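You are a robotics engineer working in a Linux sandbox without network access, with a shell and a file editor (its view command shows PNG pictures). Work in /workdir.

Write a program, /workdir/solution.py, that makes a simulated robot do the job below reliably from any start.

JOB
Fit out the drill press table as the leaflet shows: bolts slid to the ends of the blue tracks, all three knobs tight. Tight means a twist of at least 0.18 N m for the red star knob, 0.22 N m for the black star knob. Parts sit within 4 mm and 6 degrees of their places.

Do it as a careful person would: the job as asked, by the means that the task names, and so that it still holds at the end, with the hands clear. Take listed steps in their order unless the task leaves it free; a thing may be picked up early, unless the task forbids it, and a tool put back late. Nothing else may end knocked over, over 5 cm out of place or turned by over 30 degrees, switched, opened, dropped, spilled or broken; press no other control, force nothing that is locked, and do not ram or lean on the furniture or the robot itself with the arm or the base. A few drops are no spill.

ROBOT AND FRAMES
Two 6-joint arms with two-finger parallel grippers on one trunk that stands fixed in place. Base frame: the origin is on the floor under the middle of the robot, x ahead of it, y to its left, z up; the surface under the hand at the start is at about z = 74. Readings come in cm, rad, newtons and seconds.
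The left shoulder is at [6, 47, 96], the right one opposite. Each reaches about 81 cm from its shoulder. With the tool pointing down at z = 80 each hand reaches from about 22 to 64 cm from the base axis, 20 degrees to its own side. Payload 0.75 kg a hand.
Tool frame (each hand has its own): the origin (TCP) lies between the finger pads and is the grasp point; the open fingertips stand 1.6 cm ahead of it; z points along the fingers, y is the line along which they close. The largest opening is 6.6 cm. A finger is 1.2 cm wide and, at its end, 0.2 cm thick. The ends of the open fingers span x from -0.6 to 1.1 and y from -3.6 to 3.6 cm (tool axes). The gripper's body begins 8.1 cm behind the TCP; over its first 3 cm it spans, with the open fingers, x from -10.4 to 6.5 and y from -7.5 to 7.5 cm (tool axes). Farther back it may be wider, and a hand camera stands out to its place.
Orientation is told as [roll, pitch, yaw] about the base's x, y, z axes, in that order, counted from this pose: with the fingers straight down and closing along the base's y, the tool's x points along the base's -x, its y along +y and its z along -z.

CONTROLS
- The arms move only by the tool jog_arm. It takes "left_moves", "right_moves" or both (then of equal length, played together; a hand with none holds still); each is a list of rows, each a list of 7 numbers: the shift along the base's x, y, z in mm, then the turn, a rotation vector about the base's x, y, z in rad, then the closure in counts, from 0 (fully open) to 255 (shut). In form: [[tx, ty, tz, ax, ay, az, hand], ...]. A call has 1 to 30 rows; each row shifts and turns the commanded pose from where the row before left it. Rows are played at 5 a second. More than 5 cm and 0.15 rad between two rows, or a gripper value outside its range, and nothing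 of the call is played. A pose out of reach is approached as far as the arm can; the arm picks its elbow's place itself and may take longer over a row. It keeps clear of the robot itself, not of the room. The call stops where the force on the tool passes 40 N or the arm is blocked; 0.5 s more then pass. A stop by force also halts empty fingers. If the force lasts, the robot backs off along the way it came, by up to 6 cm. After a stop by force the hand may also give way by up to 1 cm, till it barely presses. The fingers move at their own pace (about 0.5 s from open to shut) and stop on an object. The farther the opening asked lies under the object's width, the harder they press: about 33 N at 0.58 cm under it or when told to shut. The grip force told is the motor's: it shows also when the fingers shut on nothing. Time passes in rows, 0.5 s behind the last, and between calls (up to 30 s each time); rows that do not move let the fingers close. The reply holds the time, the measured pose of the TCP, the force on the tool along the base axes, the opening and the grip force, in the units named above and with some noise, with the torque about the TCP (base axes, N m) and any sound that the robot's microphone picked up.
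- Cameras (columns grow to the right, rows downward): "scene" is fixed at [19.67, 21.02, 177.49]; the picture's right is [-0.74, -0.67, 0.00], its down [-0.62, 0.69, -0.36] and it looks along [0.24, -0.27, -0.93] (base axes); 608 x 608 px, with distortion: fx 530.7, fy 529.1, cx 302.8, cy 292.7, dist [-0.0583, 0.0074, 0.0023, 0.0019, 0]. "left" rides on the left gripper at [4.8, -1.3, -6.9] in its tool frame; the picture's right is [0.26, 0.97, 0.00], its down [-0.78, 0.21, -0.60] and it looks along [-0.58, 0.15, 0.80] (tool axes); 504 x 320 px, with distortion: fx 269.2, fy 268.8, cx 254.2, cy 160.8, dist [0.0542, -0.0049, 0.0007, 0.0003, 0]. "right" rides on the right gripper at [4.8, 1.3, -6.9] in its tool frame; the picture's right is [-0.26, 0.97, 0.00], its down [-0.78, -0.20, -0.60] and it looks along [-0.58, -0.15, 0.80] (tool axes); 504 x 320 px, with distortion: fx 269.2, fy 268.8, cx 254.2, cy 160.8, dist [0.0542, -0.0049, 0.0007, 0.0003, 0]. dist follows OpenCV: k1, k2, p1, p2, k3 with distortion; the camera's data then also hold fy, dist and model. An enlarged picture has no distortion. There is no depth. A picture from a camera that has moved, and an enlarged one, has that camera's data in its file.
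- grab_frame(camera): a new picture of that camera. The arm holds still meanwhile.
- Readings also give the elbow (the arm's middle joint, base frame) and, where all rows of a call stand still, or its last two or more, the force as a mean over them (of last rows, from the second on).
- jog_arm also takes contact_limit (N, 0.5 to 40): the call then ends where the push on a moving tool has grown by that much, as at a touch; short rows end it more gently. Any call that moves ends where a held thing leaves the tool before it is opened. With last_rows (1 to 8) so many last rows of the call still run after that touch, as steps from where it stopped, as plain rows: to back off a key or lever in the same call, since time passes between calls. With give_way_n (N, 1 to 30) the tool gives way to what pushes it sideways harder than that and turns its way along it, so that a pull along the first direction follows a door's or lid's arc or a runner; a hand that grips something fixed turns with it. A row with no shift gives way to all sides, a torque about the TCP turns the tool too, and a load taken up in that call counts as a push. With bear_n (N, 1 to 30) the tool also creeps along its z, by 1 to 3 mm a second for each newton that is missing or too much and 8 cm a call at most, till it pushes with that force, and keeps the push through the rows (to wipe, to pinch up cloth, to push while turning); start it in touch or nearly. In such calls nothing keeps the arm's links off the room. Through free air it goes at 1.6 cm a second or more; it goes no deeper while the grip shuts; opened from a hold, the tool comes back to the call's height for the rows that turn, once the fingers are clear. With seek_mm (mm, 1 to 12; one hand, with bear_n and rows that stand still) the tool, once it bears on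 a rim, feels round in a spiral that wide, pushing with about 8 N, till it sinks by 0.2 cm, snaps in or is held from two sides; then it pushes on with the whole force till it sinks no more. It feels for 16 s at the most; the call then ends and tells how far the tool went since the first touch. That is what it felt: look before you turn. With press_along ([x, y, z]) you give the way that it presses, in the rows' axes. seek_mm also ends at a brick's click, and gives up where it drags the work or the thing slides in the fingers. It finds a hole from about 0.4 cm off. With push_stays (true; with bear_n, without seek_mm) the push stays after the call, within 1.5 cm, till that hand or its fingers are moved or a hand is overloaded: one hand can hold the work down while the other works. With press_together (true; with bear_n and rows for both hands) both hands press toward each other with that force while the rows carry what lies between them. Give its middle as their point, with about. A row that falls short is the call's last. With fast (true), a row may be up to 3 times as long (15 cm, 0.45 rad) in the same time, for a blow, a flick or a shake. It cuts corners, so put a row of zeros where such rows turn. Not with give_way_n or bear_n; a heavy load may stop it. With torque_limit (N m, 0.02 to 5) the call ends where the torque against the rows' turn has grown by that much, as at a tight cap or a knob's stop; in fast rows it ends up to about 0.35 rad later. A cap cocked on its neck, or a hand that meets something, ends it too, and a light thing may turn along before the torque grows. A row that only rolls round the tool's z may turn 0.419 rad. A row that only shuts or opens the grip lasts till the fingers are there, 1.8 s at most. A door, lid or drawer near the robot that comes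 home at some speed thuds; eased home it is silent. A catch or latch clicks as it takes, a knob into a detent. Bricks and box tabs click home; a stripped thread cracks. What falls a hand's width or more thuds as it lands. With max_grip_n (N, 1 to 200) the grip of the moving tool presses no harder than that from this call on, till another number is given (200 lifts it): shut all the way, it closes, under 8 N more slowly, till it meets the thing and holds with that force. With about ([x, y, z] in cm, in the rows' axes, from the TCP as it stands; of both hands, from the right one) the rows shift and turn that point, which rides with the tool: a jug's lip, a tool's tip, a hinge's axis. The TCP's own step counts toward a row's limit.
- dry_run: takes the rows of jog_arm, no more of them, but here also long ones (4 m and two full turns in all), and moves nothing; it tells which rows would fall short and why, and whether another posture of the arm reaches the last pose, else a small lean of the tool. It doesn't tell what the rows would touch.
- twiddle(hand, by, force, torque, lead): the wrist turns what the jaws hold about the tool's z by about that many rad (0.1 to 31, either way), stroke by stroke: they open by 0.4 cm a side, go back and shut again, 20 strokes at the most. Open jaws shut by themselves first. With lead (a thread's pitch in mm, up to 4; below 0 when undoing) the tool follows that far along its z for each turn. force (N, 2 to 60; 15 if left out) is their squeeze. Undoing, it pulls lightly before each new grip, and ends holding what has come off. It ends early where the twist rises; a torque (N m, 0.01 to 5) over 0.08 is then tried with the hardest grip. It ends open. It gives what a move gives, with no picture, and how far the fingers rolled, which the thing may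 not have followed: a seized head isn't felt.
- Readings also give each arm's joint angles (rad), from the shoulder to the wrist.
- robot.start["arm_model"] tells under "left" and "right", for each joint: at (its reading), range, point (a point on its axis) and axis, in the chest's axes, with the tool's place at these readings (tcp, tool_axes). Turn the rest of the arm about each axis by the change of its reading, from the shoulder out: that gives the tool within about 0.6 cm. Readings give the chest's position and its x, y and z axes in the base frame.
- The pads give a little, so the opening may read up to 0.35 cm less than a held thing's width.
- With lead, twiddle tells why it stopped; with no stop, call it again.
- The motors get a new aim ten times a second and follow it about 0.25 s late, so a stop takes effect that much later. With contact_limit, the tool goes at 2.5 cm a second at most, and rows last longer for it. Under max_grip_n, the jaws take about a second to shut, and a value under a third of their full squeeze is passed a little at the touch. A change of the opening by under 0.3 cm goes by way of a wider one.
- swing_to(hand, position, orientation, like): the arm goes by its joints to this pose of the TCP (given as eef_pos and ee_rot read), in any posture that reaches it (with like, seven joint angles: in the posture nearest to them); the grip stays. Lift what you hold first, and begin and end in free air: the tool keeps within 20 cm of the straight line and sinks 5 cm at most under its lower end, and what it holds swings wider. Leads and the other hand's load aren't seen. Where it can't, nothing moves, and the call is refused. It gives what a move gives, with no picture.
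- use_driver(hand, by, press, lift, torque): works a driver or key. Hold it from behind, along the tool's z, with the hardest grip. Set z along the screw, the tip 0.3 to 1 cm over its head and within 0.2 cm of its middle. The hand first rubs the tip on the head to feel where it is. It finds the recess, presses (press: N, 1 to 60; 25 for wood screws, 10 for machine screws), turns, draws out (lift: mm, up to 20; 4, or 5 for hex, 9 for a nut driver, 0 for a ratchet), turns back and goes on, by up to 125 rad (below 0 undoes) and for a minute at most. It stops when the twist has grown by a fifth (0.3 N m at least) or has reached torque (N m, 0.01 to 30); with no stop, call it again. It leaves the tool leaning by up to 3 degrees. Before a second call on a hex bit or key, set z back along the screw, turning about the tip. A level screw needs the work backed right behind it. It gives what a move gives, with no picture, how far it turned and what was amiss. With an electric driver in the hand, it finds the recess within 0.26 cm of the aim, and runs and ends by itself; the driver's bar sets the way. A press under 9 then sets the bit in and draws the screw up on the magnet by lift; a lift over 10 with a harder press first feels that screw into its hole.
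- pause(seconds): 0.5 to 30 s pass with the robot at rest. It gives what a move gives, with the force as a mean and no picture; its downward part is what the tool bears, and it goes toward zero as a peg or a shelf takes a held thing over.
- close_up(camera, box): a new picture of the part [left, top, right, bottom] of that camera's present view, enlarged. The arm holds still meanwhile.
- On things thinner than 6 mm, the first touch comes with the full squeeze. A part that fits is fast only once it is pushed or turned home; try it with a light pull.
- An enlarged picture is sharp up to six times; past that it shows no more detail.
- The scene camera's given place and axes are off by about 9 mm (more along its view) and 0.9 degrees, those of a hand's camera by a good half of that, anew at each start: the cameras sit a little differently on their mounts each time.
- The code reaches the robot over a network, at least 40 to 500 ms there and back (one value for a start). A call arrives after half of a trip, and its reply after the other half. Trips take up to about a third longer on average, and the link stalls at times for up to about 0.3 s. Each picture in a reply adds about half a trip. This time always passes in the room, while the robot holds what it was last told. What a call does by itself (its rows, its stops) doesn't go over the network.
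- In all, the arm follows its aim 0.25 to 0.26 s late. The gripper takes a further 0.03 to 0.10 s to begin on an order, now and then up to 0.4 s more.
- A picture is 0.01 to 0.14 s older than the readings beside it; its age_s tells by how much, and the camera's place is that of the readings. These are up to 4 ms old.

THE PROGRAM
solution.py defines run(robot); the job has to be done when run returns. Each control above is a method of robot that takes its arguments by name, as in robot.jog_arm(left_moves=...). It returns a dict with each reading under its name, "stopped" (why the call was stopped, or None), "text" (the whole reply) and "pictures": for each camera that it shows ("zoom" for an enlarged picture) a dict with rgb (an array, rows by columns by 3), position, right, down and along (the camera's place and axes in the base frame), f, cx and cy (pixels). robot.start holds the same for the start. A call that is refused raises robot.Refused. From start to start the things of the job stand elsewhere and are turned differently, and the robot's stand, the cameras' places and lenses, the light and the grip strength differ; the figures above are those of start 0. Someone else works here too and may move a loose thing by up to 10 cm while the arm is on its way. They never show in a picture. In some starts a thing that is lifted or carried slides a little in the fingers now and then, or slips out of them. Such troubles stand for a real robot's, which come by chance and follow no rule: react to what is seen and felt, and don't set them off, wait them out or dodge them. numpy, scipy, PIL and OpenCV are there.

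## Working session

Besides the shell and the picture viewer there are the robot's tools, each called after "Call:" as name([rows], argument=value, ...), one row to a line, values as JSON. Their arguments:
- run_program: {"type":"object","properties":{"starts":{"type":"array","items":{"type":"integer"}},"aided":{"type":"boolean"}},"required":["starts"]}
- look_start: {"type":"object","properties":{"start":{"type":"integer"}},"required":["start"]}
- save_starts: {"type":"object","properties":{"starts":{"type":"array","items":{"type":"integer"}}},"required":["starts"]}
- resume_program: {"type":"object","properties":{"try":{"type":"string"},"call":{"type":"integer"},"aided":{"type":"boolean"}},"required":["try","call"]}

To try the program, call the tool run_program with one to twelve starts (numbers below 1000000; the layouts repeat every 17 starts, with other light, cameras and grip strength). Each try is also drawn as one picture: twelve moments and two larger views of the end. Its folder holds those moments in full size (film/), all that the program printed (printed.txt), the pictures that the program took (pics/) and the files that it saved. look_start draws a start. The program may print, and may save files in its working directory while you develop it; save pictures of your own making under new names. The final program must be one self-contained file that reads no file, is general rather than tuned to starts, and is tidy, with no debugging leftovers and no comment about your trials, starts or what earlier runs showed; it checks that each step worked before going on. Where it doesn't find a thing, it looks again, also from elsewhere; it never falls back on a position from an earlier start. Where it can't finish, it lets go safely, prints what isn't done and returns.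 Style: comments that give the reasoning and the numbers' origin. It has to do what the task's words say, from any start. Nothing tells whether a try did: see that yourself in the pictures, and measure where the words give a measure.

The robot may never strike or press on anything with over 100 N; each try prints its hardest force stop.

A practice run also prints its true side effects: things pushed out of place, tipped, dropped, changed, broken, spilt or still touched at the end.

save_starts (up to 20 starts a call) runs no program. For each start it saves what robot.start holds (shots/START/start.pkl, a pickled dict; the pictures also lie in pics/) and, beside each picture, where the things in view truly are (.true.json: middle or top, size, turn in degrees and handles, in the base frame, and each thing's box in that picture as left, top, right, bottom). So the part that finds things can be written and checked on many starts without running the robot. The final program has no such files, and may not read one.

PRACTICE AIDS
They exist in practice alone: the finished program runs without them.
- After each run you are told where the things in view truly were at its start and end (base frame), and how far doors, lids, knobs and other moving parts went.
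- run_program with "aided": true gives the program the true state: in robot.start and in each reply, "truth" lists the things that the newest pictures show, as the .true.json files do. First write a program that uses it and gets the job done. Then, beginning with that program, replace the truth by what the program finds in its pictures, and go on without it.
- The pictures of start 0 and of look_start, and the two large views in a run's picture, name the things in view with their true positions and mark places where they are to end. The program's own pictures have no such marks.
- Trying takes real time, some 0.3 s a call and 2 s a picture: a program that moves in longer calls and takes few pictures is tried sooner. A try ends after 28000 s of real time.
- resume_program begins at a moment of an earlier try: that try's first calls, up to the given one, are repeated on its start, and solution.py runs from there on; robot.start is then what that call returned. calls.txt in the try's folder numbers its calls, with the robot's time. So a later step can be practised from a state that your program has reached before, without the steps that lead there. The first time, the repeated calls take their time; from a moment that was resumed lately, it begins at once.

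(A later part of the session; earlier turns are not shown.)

```bash
cd /workdir && cat src/f_arm.py
```

```text
# ---------------------------------------------------------------- arms

JOINTS = [0, 1, 3, 4, 5, 6]  # the readings' third joint is a fixed one
TICK = 2 * np.pi / 4096  # the step in which the joint readings change
OPENING = 6.6
# How far a joint's command must lead before the joint follows, and how far
# gravity offsets that band, as measured in moves back and forth. The shoulder's
# figures grow with its load; these hold with the hand 50 cm out.
FRICTION = np.array([2.3, 19, 7.5, 3, 4, 3.5]) * 1e-3
SAG = np.array([0, -25, -6.5, 0, 0, 0]) * 1e-3
# The wrist stays this far inside its full reach. Closer to it, the elbow's
# friction alone can read as the 40 N that stop the arm.
STRETCH = 2.0
PLATFORM = 19.5  # things keep ahead of this x: the robot's platform shows to end at 18


def off_platform(T):
    """The room between the hand and the robot's own platform, as dry_run outlines it."""
    body = T[..., :3, 3] - 8 * T[..., :3, 2]
    return body[..., 0] + 0.5 * body[..., 2] - 3 * abs(T[..., 0, 1]) - 64.9


class Chain:
    """The arm's nominal kinematics, from the model that the robot gives."""

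    def __init__(self, model, chest):
        self.points = apply(chest, np.array(model["point"])[JOINTS])
        self.tool = chest @ pose(squared(model["tool_axes"]), model["tcp"])
        self.shoulder, elbow, wrist = self.points[[1, 2, 4]]
        # The arms mirror each other. Counting some joints backwards makes them alike.
        axes = unit(np.array(model["axis"])[JOINTS] @ chest[:3, :3].T)
        self.signs = np.sign([axes[0, 2], 1, 1, axes[3] @ (wrist - elbow),
                              1, axes[5] @ self.tool[:3, 2]])
        self.axes, self.at = self.signs[:, None] * axes, self.signs * np.array(model["at"])[JOINTS]
        self.upper, self.fore = norm(elbow - self.shoulder), norm(wrist - elbow)
        self.hand = norm(self.tool[:3, 3] - wrist)
        self.zero = self.at[:3] - self.reach_out(wrist)

    def forward(self, q):
        """The tool's pose, and its Jacobian in the base's axes."""
        T, axes, points = np.eye(4), np.zeros((6, 3)), np.zeros((6, 3))
        for i, (axis, point) in enumerate(zip(self.axes, self.points)):
            axes[i], points[i] = T[:3, :3] @ axis, apply(T, point)
            R = turn(axis * (q[i] - self.at[i]))
            T = T @ pose(R, point - R @ point)
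        T = T @ self.tool
        return T, np.c_[np.cross(axes, T[:3, 3] - points), axes].T

    def reach_out(self, wrist):
        """Waist, shoulder and elbow for a wrist point, by the law of cosines."""
        d = wrist - self.shoulder
        out, far = norm(d[:2]), norm(d)
        upper = np.arctan2(d[2], out) + np.arccos(np.clip(
            (self.upper ** 2 + far ** 2 - self.fore ** 2) / (2 * self.upper * far), -1, 1))
        fore = np.arctan2(d[2] - self.upper * np.sin(upper), out - self.upper * np.cos(upper))
        return np.array([np.arctan2(d[1], d[0]), -upper, upper - fore])

    def spare(self, T):
        """How much farther out the wrist could go, for each of the tool poses T."""
        wrist = T[..., :3, 3] - self.hand * T[..., :3, 2]
        return self.upper + self.fore - norm(wrist - self.shoulder)

    def strain(self, T, margin=0.0):
        """A cost for each tool pose: for lean, stretch and twist; endless where out of reach."""
        along, spare = T[..., :3, 2], self.spare(T)
        out = T[..., :3, 3] - self.hand * along - self.shoulder
        far, out = norm(out), unit(out)
        side = unit(np.cross(UP, out))
        drop = np.arccos(np.clip((self.fore ** 2 + far ** 2 - self.upper ** 2)
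                                 / (2 * self.fore * far), -1, 1))[..., None]
        fore = out * np.cos(drop) - np.cross(out, side) * np.sin(drop)
        bend = np.arccos(np.clip((fore * along).sum(-1), -1, 1))
        roll = np.arctan2((along * side).sum(-1), (along * np.cross(side, fore)).sum(-1))
        # The cosine of the last joint's angle: 1 with the camera on the shoulder's side.
        facing = (T[..., :3, 1] * unit(np.cross(fore, along))).sum(-1)
        cost = (6 * (1 + along[..., 2]) + 0.12 * np.maximum(0, 4.3 + margin - spare)
                + 0.1 * (1 - facing) ** 2 + 0.1 * roll ** 2 + np.maximum(0, 0.7 - bend))
        # The wrist is singular with the tool along the forearm; the rest are the joints' ends.
        return np.where((spare > STRETCH + margin) & (off_platform(T) > margin) & (far > 20)
                        & (bend > 0.35) & (bend < 2.0) & (abs(roll) < 1.8)
                        & (facing > 0.03 * margin - 0.977), cost, np.inf)

    def inverse(self, T):
        along = T[:3, 2]
        q = np.r_[self.zero + self.reach_out(T[:3, 3] - self.hand * along), 0, 0, 0]
        fore, pitch = self.forward(q)[1][3:, 3:5].T
        q[3] = np.arctan2(along @ pitch, along @ np.cross(pitch, fore))
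        q[4] = np.arccos(along @ fore)
        now, J = self.forward(q)
        q[5] = turn_of(T[:3, :3] @ now[:3, :3].T) @ J[3:, 5]
        for _ in range(2):  # Newton steps take out the rounding in the model
            now, J = self.forward(q)
            miss = np.r_[T[:3, 3] - now[:3, 3], turn_of(T[:3, :3] @ now[:3, :3].T)]
            q += np.clip(np.linalg.lstsq(J, miss, rcond=None)[0], -0.05, 0.05)
        return q


class Arm(Frame):
    """One arm. As a frame it is the tool's true pose: the readings, corrected."""

    # What the offsets leave unexplained; it changes over some 10 cm of travel.
    UNEXPLAINED = np.array([0.05, 0.05, 0.04, 0.0015, 0.0015, 0.0015])

    def __init__(self, robot, belief, side):
        super().__init__(belief, spread=self.UNEXPLAINED)
        self.robot, self.side, start = robot, side, robot.start
        self.chain = Chain(start["arm_model"][side],
                           pose(squared(start["chest axes"]), start["chest position"]))
        # The task's "some millimetres and 2 to 6 degrees" lie mostly in the wrist.
        self.offsets = belief.add([0.02, 0.012, 0.015, 0.05, 0.05, 0.05])
        self.footing = belief.add([0.2, 0.2, 0.2, 0.004, 0.004, 0.0])
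        self.q = self.chain.signs * np.array(start[side + "_joint angles"])[JOINTS]
        self.held, self.closure, self.parked = None, 0, None
        self.jaws = Thing(belief, "fingers", jaws_shape(OPENING))
        self.jaws.put(np.eye(4), np.zeros(6), self)
        self.note(start)
        self.command = self.goal = self.q  # the last move's, in joint angles
        self.way = np.zeros(6)  # in which each joint last went: -1, 0 or 1
        self.trim, self.trials = np.zeros(6), 0  # learnt for the commands, from so many glides
        self.view = Picture(start["pictures"][side], None)
        self.mount = inv(self.chain.forward(self.q)[0]) @ self.view.read
        self.camera = Frame(belief, self.mount, [0.38, 0.3, 0.6, 0.005, 0.005, 0.005], self)

    # ---- where it is

    def slots(self):
        return np.r_[self.own, self.offsets, self.footing]

    def stand(self, x):
        return shift(*self.chain.shoulder) @ step(x[self.footing]) @ shift(*-self.chain.shoulder)

    def pose(self, x=None, q=None):
        x, q = self.belief.x if x is None else x, self.q if q is None else q
        return self.stand(x) @ self.chain.forward(q + x[self.offsets])[0] @ self.local(x)

    def joints_for(self, T):
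        """The readings at which the tool truly is at T."""
        x = self.belief.x
        return self.chain.inverse(inv(self.stand(x)) @ T @ inv(self.local())) - x[self.offsets]

    def bearing(self, place):
        return np.arctan2(*(place - self.chain.shoulder)[1::-1])

    def folded(self, heading):
        """The tool's pose with the upper arm upright, at a heading counted towards its own side."""
        heading *= np.sign(self.chain.shoulder[1])
        return pointing(apply(level(*self.chain.shoulder[:2], BENCH + 26, heading), (26, 0, 0)),
                        heading, 0)

    def drawn_in(self, T, spare=STRETCH):
        """T, moved towards the shoulder as far as it takes to be in reach."""
        inward = unit((self.chain.shoulder - T[:3, 3]) * (1, 1, 0))
        tried = spread_over(T, np.outer(np.arange(0, 30, 0.2), inward))
        return tried[(self.chain.spare(tried) > spare).argmax()]

    def moved_to(self, read):
        q = self.chain.inverse(read)
        change, self.q = abs(q - self.q), q
        kept = np.exp(-(change @ [6, 6, 3, 2, 2, 2]))
        T, J = self.chain.forward(q)
        J = np.r_[T[:3, :3].T @ J[:3], T[:3, :3].T @ J[3:]]
        rounding = J * np.where(change > TICK / 2, TICK / 3, TICK / 8)
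        self.belief.fade(self.own, kept, (1 - kept ** 2) * np.diag(self.UNEXPLAINED ** 2)
                         + rounding @ rounding.T)

    def note(self, reply):
        self.reply, self.gap = reply, reply[self.side + "_finger_gap"]
        self.moved_to(pose(Rotation.from_euler("xyz", reply[self.side + "_ee_rot"]).as_matrix()
                           @ DOWN, reply[self.side + "_eef_pos"]))
        self.jaws.shape = jaws_shape(round(self.gap, 2))

    def picture(self, point=None, size=None):
        """A new picture; with a point, an enlargement of size cm around it."""
        if point is None:
            data = self.robot.grab_frame(camera=self.side)["pictures"][self.side]
        else:
            data = enlarge(self.robot, self.side, self.view,
                           apply(inv(self.camera.pose()), point), size)
        picture = Picture(data, self.camera)
        self.moved_to(picture.read @ inv(self.mount))
        picture.cover([self.jaws])
        return picture

    # ---- how it moves

    def send(self, control, command, **details):
        """Call a control that ends at this joint command. False if the robot cut it short."""
        self.note(control(**details))
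        stopped, self.command = self.reply["stopped"], command
        if stopped:  # the robot then takes a pose near the one it reads as its command
            self.command, self.goal, self.way = self.q, self.q, np.zeros(6)
        if self.held and self.gap < 0.3 * self.held.width:
            part, self.held = self.held, None
            part.put_back()
            raise Lost(part)
        return not stopped

    def play(self, commands, **options):
        """Send joint commands, one to a row."""
        poses = [self.chain.forward(q)[0] for q in [self.command, *commands]]
        rows = [[*(10 * (b[:3, 3] - a[:3, 3])).tolist(),
                 *turn_of(b[:3, :3] @ a[:3, :3].T).tolist(), self.closure]
                for a, b in zip(poses, poses[1:])]
        return all(self.send(self.robot.jog_arm, commands[:i + 30][-1], **options,
                             **{self.side + "_moves": rows[i:i + 30]})
                   for i in range(0, len(rows), 30))

    def anchor(self, q):
        """Set the command anew, for readings q close by. Rows are relative, so it drifts."""
        self.way, self.trim, self.trials = np.zeros(6), np.zeros(6), 0
        command = q + self.lead(q)
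        T = self.chain.forward(command)[0]
        with contextlib.suppress(self.robot.Refused):  # the old command will do
            self.send(self.robot.swing_to, command, hand=self.side, position=T[:3, 3].tolist(),
                      orientation=Rotation.from_matrix(T[:3, :3] @ DOWN).as_euler("xyz").tolist(),
                      like=np.insert(self.chain.signs * command, 2, 0).tolist())

    def between(self, a, b, stride):
        """Joint commands from a to b, within jog_arm's limits of 5 cm and 0.15 rad."""
        poses = [self.chain.forward(q)[0] for q in np.linspace(a, b, 9)]
        size = np.array([step_of(inv(s) @ t) for s, t in zip(poses, poses[1:])])
        # Nearly stretched, the elbow has to hurry, and its drag would read as a blow.
        stride = min(stride, max(1.2, 1.5 * self.chain.spare(np.array(poses)).min() - 2))
        count = 8 * max(norm(size[:, :3]).max() / stride, norm(size[:, 3:]).max() / 0.135)
        return list(np.linspace(a, b, int(count) + 2)[1:])

    def lead(self, q):
        """How far the commands must lead the readings q, for the way that each joint goes."""
        load = np.ones(6)
        load[1] = norm((self.chain.forward(q)[0][:3, 3] - self.chain.shoulder)[:2]) / 50
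        return self.trim + load * (SAG + self.way * FRICTION)

    def follow(self, goals, stride=4.0, onward=False, **options):
        """Go through these readings: from where the arm is, or onward from its last goal."""
        commands, here, self.goal = [self.command], self.goal if onward else self.q, goals[-1]
        for goal in goals:
            moving, before = abs(goal - here) > TICK, self.way
            self.way = np.where(moving, np.sign(goal - here), before)
            if (self.way != before)[:3].any() and abs(goal - here).max() < 0.2:
                commands += self.between(commands[-1], here + self.lead(here), 4.5)  # the slack
            commands += self.between(commands[-1], goal + self.lead(goal), stride)
            here = np.where(moving, goal, here)
        return self.play(commands[1:] + commands[-1:], **options)  # and a row to come to rest

    def relax(self):
        """Stop pushing, so that the hand does not spring away when it lets go."""
        self.way = 0.4 * self.way  # well inside the friction, also where that is less than usual
        self.follow([self.q])

    def miss(self, T, point):
        """How far a point of the tool has still to go, and the tool to turn, to get to T."""
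        now = self.pose()
        return np.r_[apply(T, point) - apply(now, point), turn_of(T[:3, :3] @ now[:3, :3].T)]

    def glide(self, T, point, beyond=0.0, back=UP):
        """Bring a point of the tool down to its place at T, and so many cm of height beyond it.

        It comes from the direction back. A joint that hardly moves stops anywhere
        within its friction, some millimetres off. So the hand rocks over the point
        on its last 1.6 cm: with all joints sliding, the point strays by only 0.7 mm.
        """
        place = apply(T, point)
        out = unit((place - self.chain.shoulder) * (1, 1, 0))
        rock = 0.017 * out + 0.006 * np.cross(UP, out)  # per cm: two slips of waist and elbow
        poses = [self.drawn_in(pose(turn(rock * h), place + h * back) @ shift(*-place) @ T)
                 for h in np.linspace(1.6, -beyond, int(5.5 + beyond / 0.4))]
        return self.follow(self.line(poses[0]) + [self.joints_for(X) for X in poses], 1.5)

    def settle(self, T, point, tolerance=0.07, tries=2, back=UP):
        """Glide to T through free air, and trim the commands by the mean of what they miss."""
        for _ in range(tries):
            if not self.glide(T, point, back=back):
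                break
            self.trials = min(self.trials + 1, 3)
            self.trim = np.clip(self.trim + (self.goal - self.q) / (self.trials + 0.15),
                                -0.035, 0.035)
            if (abs(self.miss(T, point)[:3]) < tolerance).all():
                break

    def line(self, T, start=None, pitch=2.0):
        """Readings along the straight way to T, every pitch cm."""
        start = self.pose() if start is None else start
        move, swing = T[:3, 3] - start[:3, 3], turn_of(T[:3, :3] @ start[:3, :3].T)
        count = int(max(norm(move) / pitch, norm(swing) / 0.1)) + 1
        return [self.joints_for(self.drawn_in(
                    pose(turn(swing * s) @ start[:3, :3], start[:3, 3] + move * s)))
                for s in np.arange(1, count + 1) / count]

    def proceed(self, T, pitch=0.8):
        """Go on to T from the last goal, not from where the arm lags, so no joint turns back."""
        return self.follow(self.line(T, self.pose(q=self.goal), pitch), pitch, onward=True)

    def roll(self, by, pace=0.4):
        """Turn the last joint alone, by pace rad to a row, and stand still for two rows."""
        share = np.r_[np.linspace(0, 1, int(abs(by) / pace) + 2)[1:], 1, 1]
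        return self.play(list(self.command + np.outer(share, by * np.eye(6)[5])))

    def twist(self):
        """The torque against a clockwise turn of the fingers, as the motors tell it."""
        return -np.dot(self.reply[self.side + "_torque"], self.chain.forward(self.q)[0][:3, 2])

    def sees(self, T, point):
        """Whether a point would show well inside the picture with the tool at T."""
        return self.view.shows(self.view.project(apply(inv(T @ self.camera.local()), point)), 50)

    def grip(self, gap):
        """Open or shut to this gap; the fingers stop on what is between them."""
        self.closure = float(np.clip(255 * (1 - gap / OPENING), 0, 255))
        self.play([self.command] * 4, max_grip_n=200)


def pointing(place, heading, tilt):
    """A tool pose that leans by tilt about its closing axis, pointing out along heading."""
    return pose(turn(UP * heading) @ turn([0, -tilt, 0]) @ DOWN, place)


def enlarge(robot, name, view, point, size):
    """A close-up, size cm high, of a point in the camera's axes; sharp up to six times."""
    half = view.size / 2 * np.clip(size * view.f[1] / point[2] / view.size[1], 1 / 6, 1)
    middle = np.clip(view.project(point), half, view.size - half)
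    box = np.rint(np.r_[middle - half, middle + half]).astype(int).tolist()
    return robot.close_up(camera=name, box=box)["pictures"]["zoom"]
```

```bash
cd /workdir && cat src/h_cell.py src/j_plan.py
```

```text
# ---------------------------------------------------------------- the work place

FOLDS = 0.9, -1.1  # the headings of a folded arm: out to its own side, or in along the platform


class Cell:
    """The robot and the things on its bench: looking, finding and moving about."""

    def __init__(self, robot):
        self.robot, self.belief = robot, Belief()
        self.arms = [Arm(robot, self.belief, side) for side in ("left", "right")]
        self.view = Picture(robot.start["pictures"]["scene"], None)
        self.camera = Frame(self.belief, self.view.read, [0.9, 0.9, 2.0, 0.016, 0.016, 0.016])
        self.things, self.table = [], None
        self.outline = np.zeros((0, 3))  # of the bench, in the scene camera's axes

    def add(self, kind, *details, **more):
        self.things.append(kind(self.belief, *details, **more))
        return self.things[-1]

    # ---- looking

    def picture(self, point=None, size=None):
        """From the scene camera, like Arm.picture."""
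        if point is None:
            return Picture(self.robot.grab_frame(camera="scene")["pictures"]["scene"], self.camera)
        return Picture(enlarge(self.robot, "scene", self.view,
                               apply(inv(self.camera.pose()), point), size), self.camera)

    def scenery(self):
        return self.things + [arm.jaws for arm in self.arms]

    def fit(self, picture, thing, least, slips=(np.zeros(6),), frame=None, moved=0.68):
        """Take in how a thing shows, if at least this share of its edges is found.

        It may have slipped, by the spreads given in rising order. A wrong pose can
        find more than half of the edges. So a slip is only tried while the fit is
        poor, and must reach the share moved and clearly beat the smaller slips.
        Returns whether it was found, or None if the picture does not cover its place.
        """
        belief, best, after = self.belief, 0, None
        before = belief.x, belief.P
        for number, slip in enumerate(slips):
            belief.P = before[1].copy()
            thing.loosen(slip, frame)
            share, *state = align(picture, thing, self.scenery())
            if share is None and not number:
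                belief.P = before[1]
                return None
            if (share or 0) >= (max(moved, best + 0.12) if number else least):
                best, after, thing.doubted = share, state, False
            if best > 0.78 - 0.06 * number:
                break
        belief.x, belief.P = after or before
        return bool(after)

    def calibrate(self, arm):
        """Find the camera's mount from where the fingers show, open and nearly shut."""
        found = []
        for gap, point in ((OPENING, None), (2.5, apply(arm.pose(), TIP / 2 * UP))):
            arm.grip(gap)
            picture = arm.picture(point, 4.5)
            picture.cover([])
            found.append(self.fit(picture, arm.jaws, 0.7))
        arm.grip(OPENING)
        return all(found)

    def confirm(self, eye, picture, thing, T, support):
        """Score by edges and colours that the thing lies at T, either way round.

        Returns the score, which is 2 at best, and the state of the belief if it does.
        """
        belief, shape, pictures = self.belief, thing.shape, [picture]
        middle = apply(T, shape.high[2] / 2 * UP)
        if shape.radius * picture.f[0] < 30 * norm(middle - picture.camera.pose()[:3, 3]):
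            pictures = [eye.picture(middle, 2 * shape.radius + 6)]
        elif any(solid.telling for solid in shape.solids):
            pictures.append(eye.picture(middle, 12))
        before, results = self.state(thing), [(0, None)]
        for flip in (0, np.pi) if shape.period > 4 else (0,):
            X = T @ level(0, 0, 0, flip)
            thing.put(inv(support.pose()) @ X if support else X, thing.resting(4), support)
            sight(pictures[0], thing, X)
            least = 1
            for shot in pictures:
                share, belief.x, belief.P = align(shot, thing, self.scenery())
                least = min(least, share or 0)
            alike = Patch(pictures[0], shape, inv(picture.camera.pose()) @ thing.pose(),
                          staged(self.things, picture.camera)).likeness(np.zeros((1, 6)))[0]
            if least > 0.42 and alike > 0.3:
                results.append((least + alike, self.state(thing)))
            self.restore(thing, before)
        return max(results, key=lambda result: result[0])

    def state(self, thing):
        return self.belief.x.copy(), self.belief.P.copy(), thing.base, thing.parent, thing.known

    def restore(self, thing, state):
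        self.belief.x, self.belief.P = state[0].copy(), state[1].copy()
        thing.base, thing.parent, thing.known = state[2:]

    def search(self, eye, survey, things, support=None):
        """Look for these things all over a picture: on the bench, or on top of a support."""
        picture = survey.picture
        floor = support.pose()[2, 3] - BENCH + DECKS[support.shape] if support else 0.0
        for thing in things:
            others = [t for t in self.things if t.known and thing not in t.supports()
                      and t not in ((support, *support.supports()) if support else ())]
            best, kept = thing.convincing, None
            for T in survey.candidates(thing.shape, floor):
                # The leaflet's drawings look like the parts, and one knob like the other.
                ray = apply(inv(picture.camera.pose()), T[None, :3, 3] + thing.shape.high[2] * UP)
                if (best > 1.45 or render(staged(others, picture.camera), ray)[0][0] < FAR
                        or any(norm(T[:3, 3] - t.pose()[:3, 3]) < 2.5 for t in others)
                        or support and support.shape.hull.distance(
                            apply(inv(support.pose()), T[None, :3, 3])) > 1):
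                    continue
                score, state = self.confirm(eye, picture, thing, T, support)
                if score > best:
                    best, kept = score, state
            if kept:
                self.restore(thing, kept)
                thing.doubted = False

    def find(self, things, needed=True):
        """Search from the scene camera, then with each hand over its half of the bench."""
        def scan(eye):
            picture = eye.picture()
            self.gauge(picture)
            survey = Survey(picture)
            if eye is self and not missed:
                self.outline = survey.bench(self.outline)
            self.search(eye, survey, [thing for thing in things if not thing.known])
            for support in self.things:  # a small thing may have fallen on a large one
                if support.known and support.shape in DECKS:
                    self.search(eye, survey, [thing for thing in missed if not thing.known
                                              and thing.shape not in DECKS], support)
            return all(thing.known for thing in things)

        missed = [thing for thing in things if thing.known]
        for thing in things:
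            thing.known = False
        for headings in zip(*(sorted(FOLDS, key=lambda fold: self.hidden(arm, fold))
                              for arm in self.arms)):
            for arm, heading in zip(self.arms, headings):
                self.park(arm, heading)
            with contextlib.suppress(Failed):
                if scan(self):
                    return
        if not needed:
            return
        first = self.nearest(next(thing for thing in things if not thing.known))
        for arm, (out, swing) in itertools.product(
                sorted(self.arms, key=lambda arm: arm is not first),
                ((30, 0.9), (46, 0.8), (46, 0.3), (30, 0.2), (42, -0.2))):
            heading = -swing * np.sign(arm.chain.shoulder[1])
            place = apply(level(*arm.chain.shoulder[:2], BENCH + 24, heading), (out, 0, 0))
            self.travel(arm, pointing(place, heading, -0.15))
            if scan(arm):
                return
        unseen = next(thing for thing in things if not thing.known)
        unseen.convincing = max(0.9, unseen.convincing - 0.15)
        for thing in missed:  # its last place is still the best guess
            thing.known = True
        raise Failed(f"the {unseen.name} is not to be seen")

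    def hidden(self, arm, heading):
        """The share of the bench that a folded arm, 16 cm thick, hides from the scene camera."""
        T, eye = arm.folded(heading), self.camera.pose()[:3, 3]
        elbow = arm.chain.shoulder + arm.chain.upper * UP
        links = np.linspace(apply(T, -arm.chain.hand * UP), [elbow, T[:3, 3]], 5).reshape(-1, 3)
        rays = unit(grid(range(28, 72, 3), range(-50, 51, 4)).reshape(-1, 3) + BENCH * UP - eye)
        return (norm(np.cross(rays[:, None], links - eye)).min(1) < 8).mean()

    def gauge(self, picture):
        """Fit the things on the bench that show. That tells where the camera truly is."""
        for thing in self.things:
            if thing.known and not thing.parent and not isinstance(thing, Leaflet):
                self.fit(picture, thing, 0.68)

    def spot(self, picture, thing, close=False, needed=True):
        """Fit a thing and all that it lies on, and notice if one of them has been moved.

        A close-up may hold too little of a thing to outvote a shadow or a reflection.
        """
        for loose in (*thing.supports()[::-1], thing):
            vital = not loose.parent or needed and loose is thing
            least = loose.least - 0.12 * close if vital else 0.55
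            if self.fit(picture, loose, least, loose.moves()) is False and vital:
                raise Lost(loose)

    def hover(self, arm, thing, aside=0.0):
        """Hold a hand's camera over a thing, so that it shows between the open fingers."""
        place = thing.pose()[:3, 3]
        T = pointing(place, arm.bearing(place) + aside, 0) @ shift(8, 0, -20)
        self.travel(arm, arm.drawn_in(T, 2 * STRETCH))

    def nearest(self, thing):
        return min(self.arms, key=lambda arm: norm(thing.pose()[:3, 3] - arm.chain.shoulder))

    def recognise(self, thing):
        """Whether a thing lies about where it is thought to, as seen from one of two sides."""
        arm = self.nearest(thing)
        for aside in () if arm.held else (0.7, -0.7):
            self.hover(arm, thing, aside)
            if thing.parent:
                self.spot(arm.picture(), thing.parent, needed=False)
            picture = arm.picture(apply(thing.pose(), thing.shape.high[2] / 2 * UP),
                                  2 * thing.shape.radius + 6)
            if self.fit(picture, thing, 0.55, (thing.resting(0.15), thing.moves()[1])):
                return True
        return False

    # ---- moving about

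    def obstacles(self, *skipped):
        return np.concatenate([apply(t.pose(), t.shape.top) for t in self.things
                               if t.known and t not in skipped] + [np.zeros((0, 3))])

    @staticmethod
    def clearance(T, gap, points, load=None):
        """The room around the hand at T. The fingers, placed by sight, need 7 mm less."""
        points = apply(inv(T), points[norm(points - T[:3, 3]) < 30])
        room = [solid.distance(points) for solid in HAND]
        room += [solid.distance(points) + 0.7 for solid in jaws_shape(round(gap, 2)).solids]
        if load:
            room.append(load.shape.hull.distance(apply(inv(load.local()), points)))
        return min(*room, apply(T, HAND[0].corners)[:, 2].min() - BENCH, off_platform(T) + 1.1)

    def park(self, arm, heading=FOLDS[0]):
        """Fold an arm out of the way."""
        if arm.parked != heading:
            self.travel(arm, arm.folded(heading), alone=False)
            arm.parked = heading

    def travel(self, arm, T, alone=True):
        """Go up, over and down to T, no higher than is needed to stay clear."""
        for other in self.arms:
            if alone and other is not arm:
                self.park(other)
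        arm.parked, points, load = None, self.obstacles(arm.held), arm.held
        hull = apply(load.local(), load.shape.hull.corners) if load else np.array([TIP * UP])
        for attempt in range(3):
            start = arm.pose()
            hang = max(-(hull @ X[2, :3]).min() for X in (start, T))
            # Loose parts stand up to 6 cm high, also where they are not known to be.
            for height, inward in itertools.product((7.5, 11, 15, 21), (0, 0.3, 0.6)):
                up, over = (arm.drawn_in(shift(z=max(0, BENCH + height + hang - X[2, 3])) @ X)
                            for X in (start, T))
                a, b = arm.joints_for(up), arm.joints_for(over)
                share = np.linspace(0, 1, int(abs(b - a).max() / 0.06) + 2)[:, None]
                across = a + (b - a) * share + np.sin(np.pi * share) * inward * np.array(
                    [0, -1, 1.3, 0, -0.3, 0])
                poses = [arm.pose(q=q) for q in across]
                if all(self.clearance(X, arm.gap, points, load) > min(
                        2.5, 0.9 + 0.3 * min(norm(X[:3, 3] - Y[:3, 3]) for Y in (up, over)))
                       and apply(X, hull)[:, 2].min() > BENCH + 6.5 for X in poses):
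                    break
            else:
                raise Failed("there is no clear way for the hand")
            if norm(up[:3, 3] - start[:3, 3]) > 0.5:
                arm.follow(arm.line(up))
            arm.anchor(a)
            if arm.follow(list(across[2::2]) + [b] + arm.line(T, over)):
                return
        raise Failed("the arm is blocked on its way")



# ---------------------------------------------------------------- planning

YAWS = np.arange(12) * np.pi / 6  # at which a part may be set down
FOOTPRINT = rectangle(-14, 14, -9.5, 9.5)
# Before each track's mouth, a bolt and the fingers on it need a lane.
LANES = [rectangle(x - 2.5, x + 2.5, TRACK_MOUTH - 4.5, TRACK_MOUTH) for x in (-TRACK_X, TRACK_X)]


def outside(points, box):
    """The level distance of points from a rectangle that lies along their axes."""
    return norm(np.maximum(0, np.maximum(box[0] - points[..., :2], points[..., :2] - box[2])))


class Planner(Handler):
    """Decides where the table goes, and where parts are set down on their way."""

    STRIDE = 1.5  # cm between the table's possible places

    def bench_room(self, points):
        """How far points lie inside the bench's edge."""
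        return inset(points, apply(self.camera.pose(), self.outline))

    def seating(self, part, tables, margin=0.7):
        """The strain at a part's seat, for each pose of the table: by arm, pose, turn and grip."""
        seat = part.entrance or part.seat
        local = seat.on_table() @ shift(z=seat.entry)
        cost = self.holding(part, (tables @ local)[:, None] @ part.turns, seat.upright, margin)
        if part.entrance:  # a bolt comes from 1.5 cm before it, and goes 3.5 cm in with this grip
            before, inside, home = (
                self.holding(part, (tables @ X)[:, None] @ part.turns, False, margin)
                for X in (local @ shift(y=-1.5), local @ shift(y=3.5), part.seat.on_table()))
            cost = np.maximum(before, inside) + 0.5 * home.min((0, 2, 3), keepdims=True)
            cost += 0.25 * part.grips[:, 0, 1] ** 2  # pads across the track let it swing back
        return np.where(part.canted, np.inf, cost)

    @staticmethod
    def rests(part, table):
        """Poses on the top of a table at which a part can change hands or grips.

        They lie on the wood between tracks and pocket, and on the insert once that is in.
        """
        bolts = grid((-TRACK_X, TRACK_X), (FENCE_Y,))[:, 0] + (TABLE_TOP + 0.1) * UP
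        middle = part.shape.top[norm(part.shape.top[:, :2]) < 5]  # the fence's ends may overhang
        rests = [level(x, y, TABLE_TOP, yaw) for x in (-12.2, -6.6, 0, 6.6, 12.2)
                 for y in (-6.6, POCKET_Y) if x or y < POCKET_Y or part.shape not in (BOLT, INSERT)
                 for yaw in YAWS]
        return table @ [T for T in rests if outside(apply(T, middle), FOOTPRINT).max() < 1
                        and part.shape.hull.distance(apply(inv(T), bolts)) > 2
                        and apply(table @ T, part.shape.hull.corners)[:, 0].min() > PLATFORM]

    def onward(self, part, table, margin):
        """The strain of seating a held part, at once or by way of a rest: by arm and grip."""
        seating = self.seating(part, table[None], margin).min(2)
        resting = self.holding(part, self.rests(part, table), margin=margin + 0.7)
        anew = (resting + seating).min((0, 2)) + part.detour
        return np.minimum(seating[:, 0], (resting + anew[:, None]).min(1))

    def prospect(self, part):
        """The strain of picking a part up, when what crowds it now may be gone."""
        picking = np.minimum(self.picking(part), self.holding(part, part.pose()) + 2)
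        return picking if np.isfinite(picking).any() else np.full(picking.shape, 9.0)

    def spots(self, part, way):
        """Poses at which a part can be set down, with room for the fingers and the table's way."""
        ground = np.concatenate([grid(*(np.linspace(*box[[0, 2], i], 15) for i in (0, 1)))
                                 for box in (FOOTPRINT, *LANES)]).reshape(-1, 3)
        table, points = self.table.pose(), self.obstacles(part)
        stops = np.r_[way, self.STRIDE * np.rint(way / self.STRIDE)]  # also as route sees them
        swept = cKDTree((apply(table, ground) + stops[:, None]).reshape(-1, 3)[:, :2])
        taken, room = cKDTree(points[:, :2]), 3.5 - 0.1 * part.shape.radius
        places = grid(np.arange(20, 60, 2.0), np.arange(-54, 55, 2.0)).reshape(-1, 3) + BENCH * UP
        foot, found = part.shape.top[::len(part.shape.top) // 40] * (1, 1, 0), []
        for yaw in YAWS:
            feet = places[:, None] + apply(level(0, 0, 0, yaw), foot)
            free = ((taken.query(feet[..., :2])[0].min(1) > room)
                    & (swept.query(feet[..., :2])[0].min(1) > (3.7 if way.any() else room))
                    & (self.bench_room(feet).min(1) > 2))
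            found += list(spread_over(level(0, 0, 0, yaw), places[free]))
        if not way.any():  # on a table that is to move, it would be in the pulling hand's way
            others = self.obstacles(part, self.table, self.insert)
            found += [T for T in self.rests(part, table)
                      if part.shape.hull.distance(apply(inv(T), others)) > 0.8]
        return np.array(found).reshape(-1, 4, 4)

    def detours(self, part, way):
        """Spots for a part, and the strain of going by each of them to its seat."""
        table, spots = self.table.pose(), self.spots(part, way)
        holding = self.holding(part, spots, margin=1.4)
        onward = self.onward(part, shift(*way[-1]) @ table, 0.7)
        onward = np.minimum((holding + onward[:, None]).min((0, 2)), 50)
        far = norm(spots[:, :2, 3] - part.pose()[:2, 3])
        return spots, holding + (onward + 0.005 * far)[:, None]

    def route(self):
        """The best way to slide the table, as level shifts, and the parts that lie in that way."""
        T, stride = self.table.pose(), self.STRIDE
        cells = grid(np.arange(-19, 8), np.arange(-26, 27))
        shifts, here = stride * cells, (19, 26)
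        moved = norm(shifts) > 0

        def distance(thing, boxes):
            points = apply(inv(T), apply(thing.pose(), thing.shape.top))
            points = points[thing.shape.top[:, 2] < 6]
            return np.array([np.min([outside(points - s @ T[:3, :3], box) for box in boxes])
                             for s in shifts.reshape(-1, 3)]).reshape(moved.shape)

        # What a place costs. One that is still to be reached needs 1 cm more of room.
        corners = apply(T, np.c_[FOOTPRINT, np.zeros(4)])
        over = np.maximum(0, -self.bench_room(corners + shifts[:, :, None]).min(-1))
        cost = np.where(over < 4.5 - moved, 0.4 * over, np.inf) + 0.7 * moved
        cost[corners[:, 0].min() + shifts[..., 0] < PLATFORM - 1 + moved] = np.inf
        things = [t for t in self.things if t.known and t.parent is None and t is not self.table]
        prices = np.array([t.detour if isinstance(t, Part) else 1e3 for t in things])
        room = np.array([distance(t, [FOOTPRINT]) for t in things])
        wanted = np.minimum(np.where(prices < 1e3, 3.0, 2.0), room[:, here[0], here[1]] - 0.3)
        touched = room < wanted[:, None, None]
        blocking = np.array([distance(t, LANES) <= 0.7 * moved for t in things])
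        cost[(touched | blocking)[prices == 1e3].any(0)] = np.inf
        margins = np.where(moved, 1.6, 0.8)

        # The parts' strain is first bounded from below, as if each could change grips in the air.
        prospects, bound = [(part, self.prospect(part)) for part in self.undone], cost.copy()
        for (part, picking), margin in itertools.product(prospects[::-1], (1.6, 0.8)):
            fresh = np.isfinite(bound) & (margins == margin)
            seating = self.seating(part, spread_over(T, shifts[fresh]), margin).min(2)
            bound[fresh] += np.minimum((seating + picking[:, None]).min((0, 2)),
                                       seating.min((0, 2)) + picking.min() + part.detour)

        pulling = self.holding(self.table, spread_over(T, shifts.reshape(-1, 3)))
        gripped = np.isfinite(pulling.min((0, 2))).reshape(moved.shape)

        def ways(cell):
            """Ways to a place, straight or with one corner: their cost, and what they hit."""
            end = shifts[cell]
            for via in (end / 2, *(axis * (end @ axis) for axis in (*np.eye(3)[:2], *T.T[:2, :3]))):
                length = norm(via) + norm(end - via)
                way = np.r_[np.linspace(0 * via, via, int(norm(via)) + 2),
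                            np.linspace(via, end, int(norm(end - via)) + 2)[1:]]
                at = tuple(np.clip(np.rint(way[:, :2] / stride).astype(int) + here, 0,
                                   np.array(moved.shape) - 1).T)
                hit = touched[:, at[0], at[1]].any(1) | blocking[:, cell[0], cell[1]]
                if not length or gripped[cell] and over[at].max() < 4.5:
                    yield (prices @ hit + 0.03 * length + 0.5 * (~gripped[at]).sum(), way,
                           [t for t, h in zip(things, hit) if h])

        options = [(cell, *way) for cell in map(tuple, np.argwhere(np.isfinite(bound)))
                   for way in sorted(ways(cell), key=lambda way: way[0])[:1]]
        best, result = 1e3, None
        for cell, price, *plan in sorted(options, key=lambda o: bound[o[0]] + o[1]):
            if bound[cell] + price < best:
                table = shift(*shifts[cell]) @ T
                total = cost[cell] + price + sum((picking + self.onward(
                    part, table, margins[cell])).min() for part, picking in prospects)
                if total < best:
                    best, result = total, plan
        if result is None:
            raise Failed("there is no place for the table where the hands reach all its seats")
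        return result
```

```bash
cd /workdir && cat src/i_handle.py
```

```text
# ---------------------------------------------------------------- picking and placing

LEANS = np.radians([0, 10, 18, 25, 31, 36])  # a leaning tool reaches up to 12 cm farther
# A part with only one pair of faces to grip may lie where leaning gains nothing. Canted
# across those faces, the tool reaches 4 cm farther; that is good enough to fetch it closer.
CANTS = (0, 0.2, -0.2)
SEATED = np.array([0.1, 0.1, 0.03, 0.005, 0.005, 0.02])  # the play of a part in its seat
# What a held part may have done between the pads, along and about level axes with y
# through the pads: nothing, slid straight down, shifted a little, swung, and all that by far.
SLIPS = np.array([[0.012, 0.001, 0.012, 0.0003, 0.003, 0.0003],
                  [0.02, 0.01, 0.45, 0.004, 0.01, 0.004],
                  [0.3, 0.02, 0.3, 0.008, 0.08, 0.008],
                  [0.05, 0.01, 0.05, 0.004, 0.25, 0.004],
                  [0.9, 0.06, 0.9, 0.024, 0.24, 0.024]])
# Where to aim in turn, in cm, when a part does not go in: within the fits' chamfers.
FEELERS = 0.12 * np.array([(0, 0), (0, 0), (1, 0), (-1, 0), (0, 1), (0, -1)])


class Part(Thing):
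    """A thing that is handled, and the ways in which the fingers may hold it.

    The pads close over width, on the point middle, side cm to the camera's side
    of the TCP. The fingertips then reach down to the height toe. Setting the
    part down on its way counts as much as detour in strain.
    """

    def __init__(self, belief, name, shape, width, middle, toe, headings, side=0.3,
                 opening=OPENING, detour=1.0, cants=(0,)):
        self.width, self.opening, self.detour = width, opening, detour
        cant, heading, lean = np.array(list(itertools.product(cants, headings, LEANS))).T
        bite = (middle[2] - toe - (TIP_ENDS[1, 0] - side) * np.sin(lean)) / np.cos(lean)
        self.usual = np.array(middle), toe, np.array(
            [pointing(middle, h, a) @ pose(turn([c, 0, 0])) @ shift(-side, 0, b - TIP)
             for h, a, c, b in zip(np.radians(heading), lean, cant, bite)])
        self.leaning, self.canted = lean > 0, cant != 0
        self.turns = np.array([level(0, 0, 0, a) for a in np.arange(0, 6.2, shape.period)])
        self.seat = self.entrance = None  # where it belongs, and where it is put in
        self.grip = self.origin = None  # the number of the last grip, and where that took it from
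        super().__init__(belief, name, shape)

    def put(self, base, spread, parent=None):
        super().put(base, spread, parent)
        if not isinstance(parent, Arm):
            (middle, toe, grips), up = self.usual, self.higher()
            self.middle, self.toe, self.grips = middle + up * UP, toe + up, shift(z=up) @ grips

    def on_board(self):
        return isinstance(self.parent, Thing) and self.parent.shape is BOARD

    def higher(self):
        """How much higher than usual it is gripped here. Only the board leaves room below."""
        return 0 if self.on_board() else max(0, -self.usual[1] - 0.03)

    def put_back(self):
        """A part that has left the fingers is first looked for where it was taken from."""
        self.put(self.origin.local, self.resting(0.2), self.origin.host)

    def pad(self):
        """The point of the tool that grips it."""
        return apply(inv(self.grips[self.grip]), self.middle)

    def askew(self, yaw):
        """How much of a turn counts. A star or a ring may be turned anyhow."""
        return wrap(yaw, self.shape.period) * (self.shape.period > 1.1)

    def mishap(self):
        """The spread of its pose if it has shifted or tipped as it was let go of."""
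        return np.array([0.4, 0.4, 0.4, 0.1, 0.1, 0.1])

    def engaged(self):
        """Whether it is caught in its seat, and so cannot be lifted."""
        return False

    def seated(self):
        """Whether it is in its seat, with room to spare on the task's 4 mm and 6 degrees."""
        miss = self.seat.miss(self)  # a small part's tilt shows only to 2.5 mm at its rim
        return norm(miss[:3]) < 0.3 and norm(miss[3:]) < max(0.08, 0.25 / self.shape.radius)


class Knob(Part):
    def engaged(self):
        x, y, z = self.seat.miss(self)[:3]
        return np.hypot(x, y) < 0.4 and -0.5 < z < self.seat.entry


class Bolt(Part):
    def engaged(self):
        if not self.seat:
            return False
        x, y, z = self.seat.miss(self)[:3]
        return np.hypot(x, z) < 0.5 and 0.5 > y > TRACK_MOUTH - FENCE_Y - 0.5

    def short(self):
        return -self.seat.miss(self)[1]

    def seated(self):
        """The track sets its turn, and the fence will stand it upright."""
        return norm(self.seat.miss(self)[:3]) < 0.3 and self.short() < 0.17

    def higher(self):
        """Pushed along the track by its top, it would tip and jam."""
        return -1.8 * self.engaged()

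    def moves(self):
        """Its pocket holds it, and so does the fence. In the track it can only slide."""
        still, nudged = super().moves()
        if isinstance(self.parent, Fence):
            return still / 4, still
        return still, (self.resting(0.15) if self.on_board() else
                       self.resting(0.05) + (0, 3, 0, 0, 0, 0) if self.engaged() else nudged)


class Fence(Part):
    def engaged(self):
        """So near to its place, it can only be down with the bolts in its holes."""
        if not self.seat:
            return False
        x, y, z = self.seat.miss(self)[:3]
        return np.hypot(x, z) < 0.8 and -3 < y < 0.8

    def short(self):
        """How far the worse of its two bolts is from the end of its track."""
        miss = self.seat.miss(self)
        return TRACK_X * abs(miss[5]) - miss[1]

    def seated(self):
        return self.engaged() and self.short() < 0.29

    def moves(self):
        still, nudged = super().moves()
        return (still * (0.3, 1, 1, 1, 1, 1), nudged * (0.03, 0.6, 1, 1, 1, 0.6)
                ) if self.engaged() else (still, nudged)

    def mishap(self):
        return self.moves()[1]


class Seat:
    """A place on a host, or on the bench.

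    A part meets it entry cm above the place, and is clearly in trial cm further
    down. Beside the place, the host rises ground cm above the part's foot.
    """

    def __init__(self, host, local, entry=0.0, ground=0.0, trial=0.5, upright=False):
        self.host, self.local, self.upright = host, local, upright
        self.entry, self.ground, self.trial = entry, ground, trial

    def pose(self, x=0.0, y=0.0, z=0.0):
        return (self.host.pose() if self.host else np.eye(4)) @ self.local @ shift(x, y, z)

    def on_table(self):
        """Its pose in the table's axes, once its host is in place."""
        return self.host.seat.on_table() @ self.local if self.host.seat else self.local

    def miss(self, part):
        """How far a part is shifted and turned from here."""
        T = inv(self.pose()) @ part.pose()
        return step_of(T @ level(0, 0, 0, part.askew(yaw_of(T)) - yaw_of(T)))


class Handler(Cell):
    """Picks parts up and sets them down, guided by the hand's camera."""

    def holding(self, part, places, upright=False, margin=0.7):
        """The strain of holding a part at these places: by arm, place and grip."""
        poses = places[..., None, :, :] @ part.grips
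        cost = np.array([arm.chain.strain(poses, margin) for arm in self.arms])
        return np.where(part.leaning & upright, np.inf, cost + 2 * part.canted)

    def has_room(self, part, T, points):
        return self.clearance(T, part.opening, points) > 0.75

    def picking(self, part):
        """The strain of taking hold of a part, by arm and grip; endless where there is no room."""
        here, points = part.pose(), self.obstacles()
        cost = self.holding(part, here)
        if part.parent in self.arms:
            cost[:] = np.inf
            cost[self.arms.index(part.parent), part.grip] = 0
        else:
            cost[:, [not self.has_room(part, here @ grip, points) for grip in part.grips]] = np.inf
        return cost

    def choose(self, part, targets, costs):
        """The best arm, target and grip for which there is room, and their cost.

        The costs are those of holding the part at the targets: by arm, target and grip.
        """
        total, points = costs + self.picking(part)[:, None], self.obstacles(part)
        for index in np.argsort(total, None)[:min(600, np.isfinite(total).sum())]:
            a, target, g = np.unravel_index(index, total.shape)
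            T = shift(z=max(0, -part.toe)) @ targets[target] @ part.grips[g]
            if self.has_room(part, T, points):
                return self.arms[a], target, g, total.flat[index]
        return None, None, None, np.inf

    def fetch(self, part, targets, costs):
        """Pick a part up for the best of the targets. Returns the arm and the target's number."""
        for _ in range(4):
            arm, target, grip = self.choose(part, targets, costs)[:3]
            if not arm:
                raise Failed(f"no hand can take the {part.name} where it has to go")
            part.grip = grip
            if arm.held or self.grasp(arm, part):
                return arm, target
        raise Failed(f"the {part.name} could not be gripped")

    def grasp(self, arm, part):
        """Shut the fingers on a part. False if it was elsewhere, or they missed it."""
        planned, grip, pad = part.pose(), part.grips[part.grip], part.pad()

        def stayed():
            moved = step_of(inv(planned) @ part.pose())
            return norm(moved[:3]) < 1.2 and abs(moved[5]) < 0.25

        self.travel(arm, arm.drawn_in(planned @ grip @ shift(1.5, 0, -7)))
        arm.grip(part.opening)
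        self.spot(arm.picture(), part)
        if not stayed():
            return False
        # Look again with the fingertips just above it, where little is left to go wrong.
        arm.settle(shift(z=part.shape.high[2] - part.toe + 0.9) @ part.pose() @ grip, pad, 0.15)
        self.spot(arm.picture(apply(part.pose(), part.middle), 2 * part.shape.radius + 4),
                  part, close=True)
        if not stayed():
            return False
        arm.settle(part.pose() @ grip, pad, (0.14, 0.14, 0.1), 3)
        if norm(arm.miss(part.pose() @ grip, pad)[:3]) > 0.3 or not self.shut(arm, part):
            return False
        # How it sits in the fingers is measured before the lift, so that a slip will show.
        self.fit(arm.picture(apply(part.pose(), part.middle), 2 * part.shape.radius + 4), part, 0.55)
        return True

    @staticmethod
    def shut(arm, part):
        """If the fingers meet the part, it rides in the hand from now on, squared up by the pads."""
        arm.grip(0)
        if not -0.5 < arm.gap - part.width < 0.5:
            arm.grip(part.opening)
            return False
        seen, grip = inv(arm.pose()) @ part.pose(), part.grips[part.grip]
        held = pose(turn([0, turn_of((seen @ grip)[:3, :3])[1], 0]) @ grip[:3, :3].T)
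        held[:3, 3] = apply(seen, part.middle) * (1, 0, 1) - held[:3, :3] @ part.middle
        arm.held, part.origin = part, Seat(part.parent, part.local())
        part.put(held, np.zeros(6), arm)
        part.loosen([0.1, 0.04, 0.05, 0.015 + 0.1 * part.canted[part.grip], 0.02, 0.03],
                    arm.pose() @ shift(*part.pad()))
        return True

    def watch(self, arm, seat, size=None):
        """Look at the held part and at its seat, since either may have moved."""
        part = arm.held
        picture = arm.picture(apply(part.pose(), part.shape.high[2] / 3 * UP) if size else None, size)
        pads = level(*apply(arm.pose(), part.pad()), np.arctan2(*arm.pose()[:2, 1] * (-1, 1)))
        if (not self.fit(picture, part, part.least, SLIPS, pads, moved=0.55)
                and seat in (part.seat, part.entrance)):  # it can be set aside without that
            raise Failed(f"the {part.name} is not to be made out in the hand")
        if seat.host:
            self.spot(picture, seat.host, close=bool(size), needed=False)

    def aim(self, arm, seat, lift):
        """Of the part's turns that look alike, the one that is held best above its seat."""
        poses = seat.pose(z=lift) @ arm.held.turns @ inv(arm.held.local())
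        costs = arm.chain.strain(poses)
        if np.isinf(costs.min()):
            raise Failed(f"the hand does not reach the {arm.held.name}'s place")
        return arm.held.turns[costs.argmin()]

    def lower(self, arm, seat):
        """Guide the held part into its seat, down to where it is to be let go."""
        part, size = arm.held, 2 * arm.held.shape.radius + 4
        facing = self.aim(arm, seat, seat.entry)

        def goal(height, aside=(0, 0)):
            return seat.pose(*aside, height) @ facing @ inv(part.local())

        def below(height, within=np.inf):
            self.watch(arm, seat, size)
            miss = seat.miss(part)
            return miss[2] < height and norm(miss[:2]) < within

        self.travel(arm, arm.drawn_in(goal(seat.entry + 4)))
        self.watch(arm, seat)
        for aside in FEELERS:
            arm.settle(goal(seat.entry + 0.7, aside), part.local()[:3, 3])
            self.watch(arm, seat, size)
            # A knob stops on its thread, all else before the fingertips touch down.
            toe = apply(inv(part.local()), TIP_ENDS)[:, 2].min()
            end = seat.entry - 0.1 if seat.upright else max(0, seat.ground + 0.07 - toe)
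            depth = min(seat.entry - end + 0.1, seat.trial)
            arm.glide(goal(seat.entry, aside), part.local()[:3, 3], depth)
            if not seat.entry or seat.upright:  # 2 mm off, a knob skates on its thread's end
                if below(end + 0.35, 0.2 if seat.entry else np.inf):
                    return
            elif below(seat.entry - max(depth - 0.3, 0.17)):
                if depth < seat.trial:
                    return
                arm.proceed(goal(end - 0.1, aside))
                if below(end + 0.4):
                    return
        raise Failed(f"the {part.name} does not go into its place")

    @staticmethod
    def release(arm, seat, spread, gap):
        """Open the fingers; the part should now lie in this seat."""
        part = arm.held
        arm.held, part.doubted = None, True
        yaw = yaw_of(inv(seat.pose()) @ part.pose())
        part.put(seat.local @ level(0, 0, 0, yaw - part.askew(yaw)), spread, seat.host)
        arm.grip(gap)

    def let_go(self, arm, seat, spread=SEATED):
        # Fingertips that reach below a part may touch its seat, and would drag that along.
        below = arm.held.toe < 0
        if not below:
            arm.relax()
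        self.release(arm, seat, spread, arm.held.width + (0.7 if below else 1.6))
        arm.follow(arm.line(shift(z=4) @ arm.pose()), 1.5)
        arm.grip(OPENING)

    def inspect(self, arm, part):
        """Measure where a part has come to lie, in a close-up with it just above the fingertips."""
        middle = apply(part.pose(), part.shape.high[2] / 2 * UP)
        x, _, z = apply(inv(arm.pose()), middle)
        far = max(z + 1.5, part.shape.radius + 4)
        arm.follow(arm.line(arm.drawn_in(arm.pose() @ shift(x + 0.36 * far - 2.3, 0, z - far))))
        if part.parent:  # only a wide picture tells whether the table has been pushed along
            self.table.loosen(self.table.resting(0.2))
            self.spot(arm.picture(), part.parent, needed=False)
        picture = arm.picture(middle, 2 * part.shape.radius + 6)
        for support in part.supports()[::-1] or [self.table]:
            self.fit(picture, support, 0.55)
        if not self.fit(picture, part, 0.5, (np.zeros(6), part.mishap()), moved=0.6):
            raise Lost(part)
```

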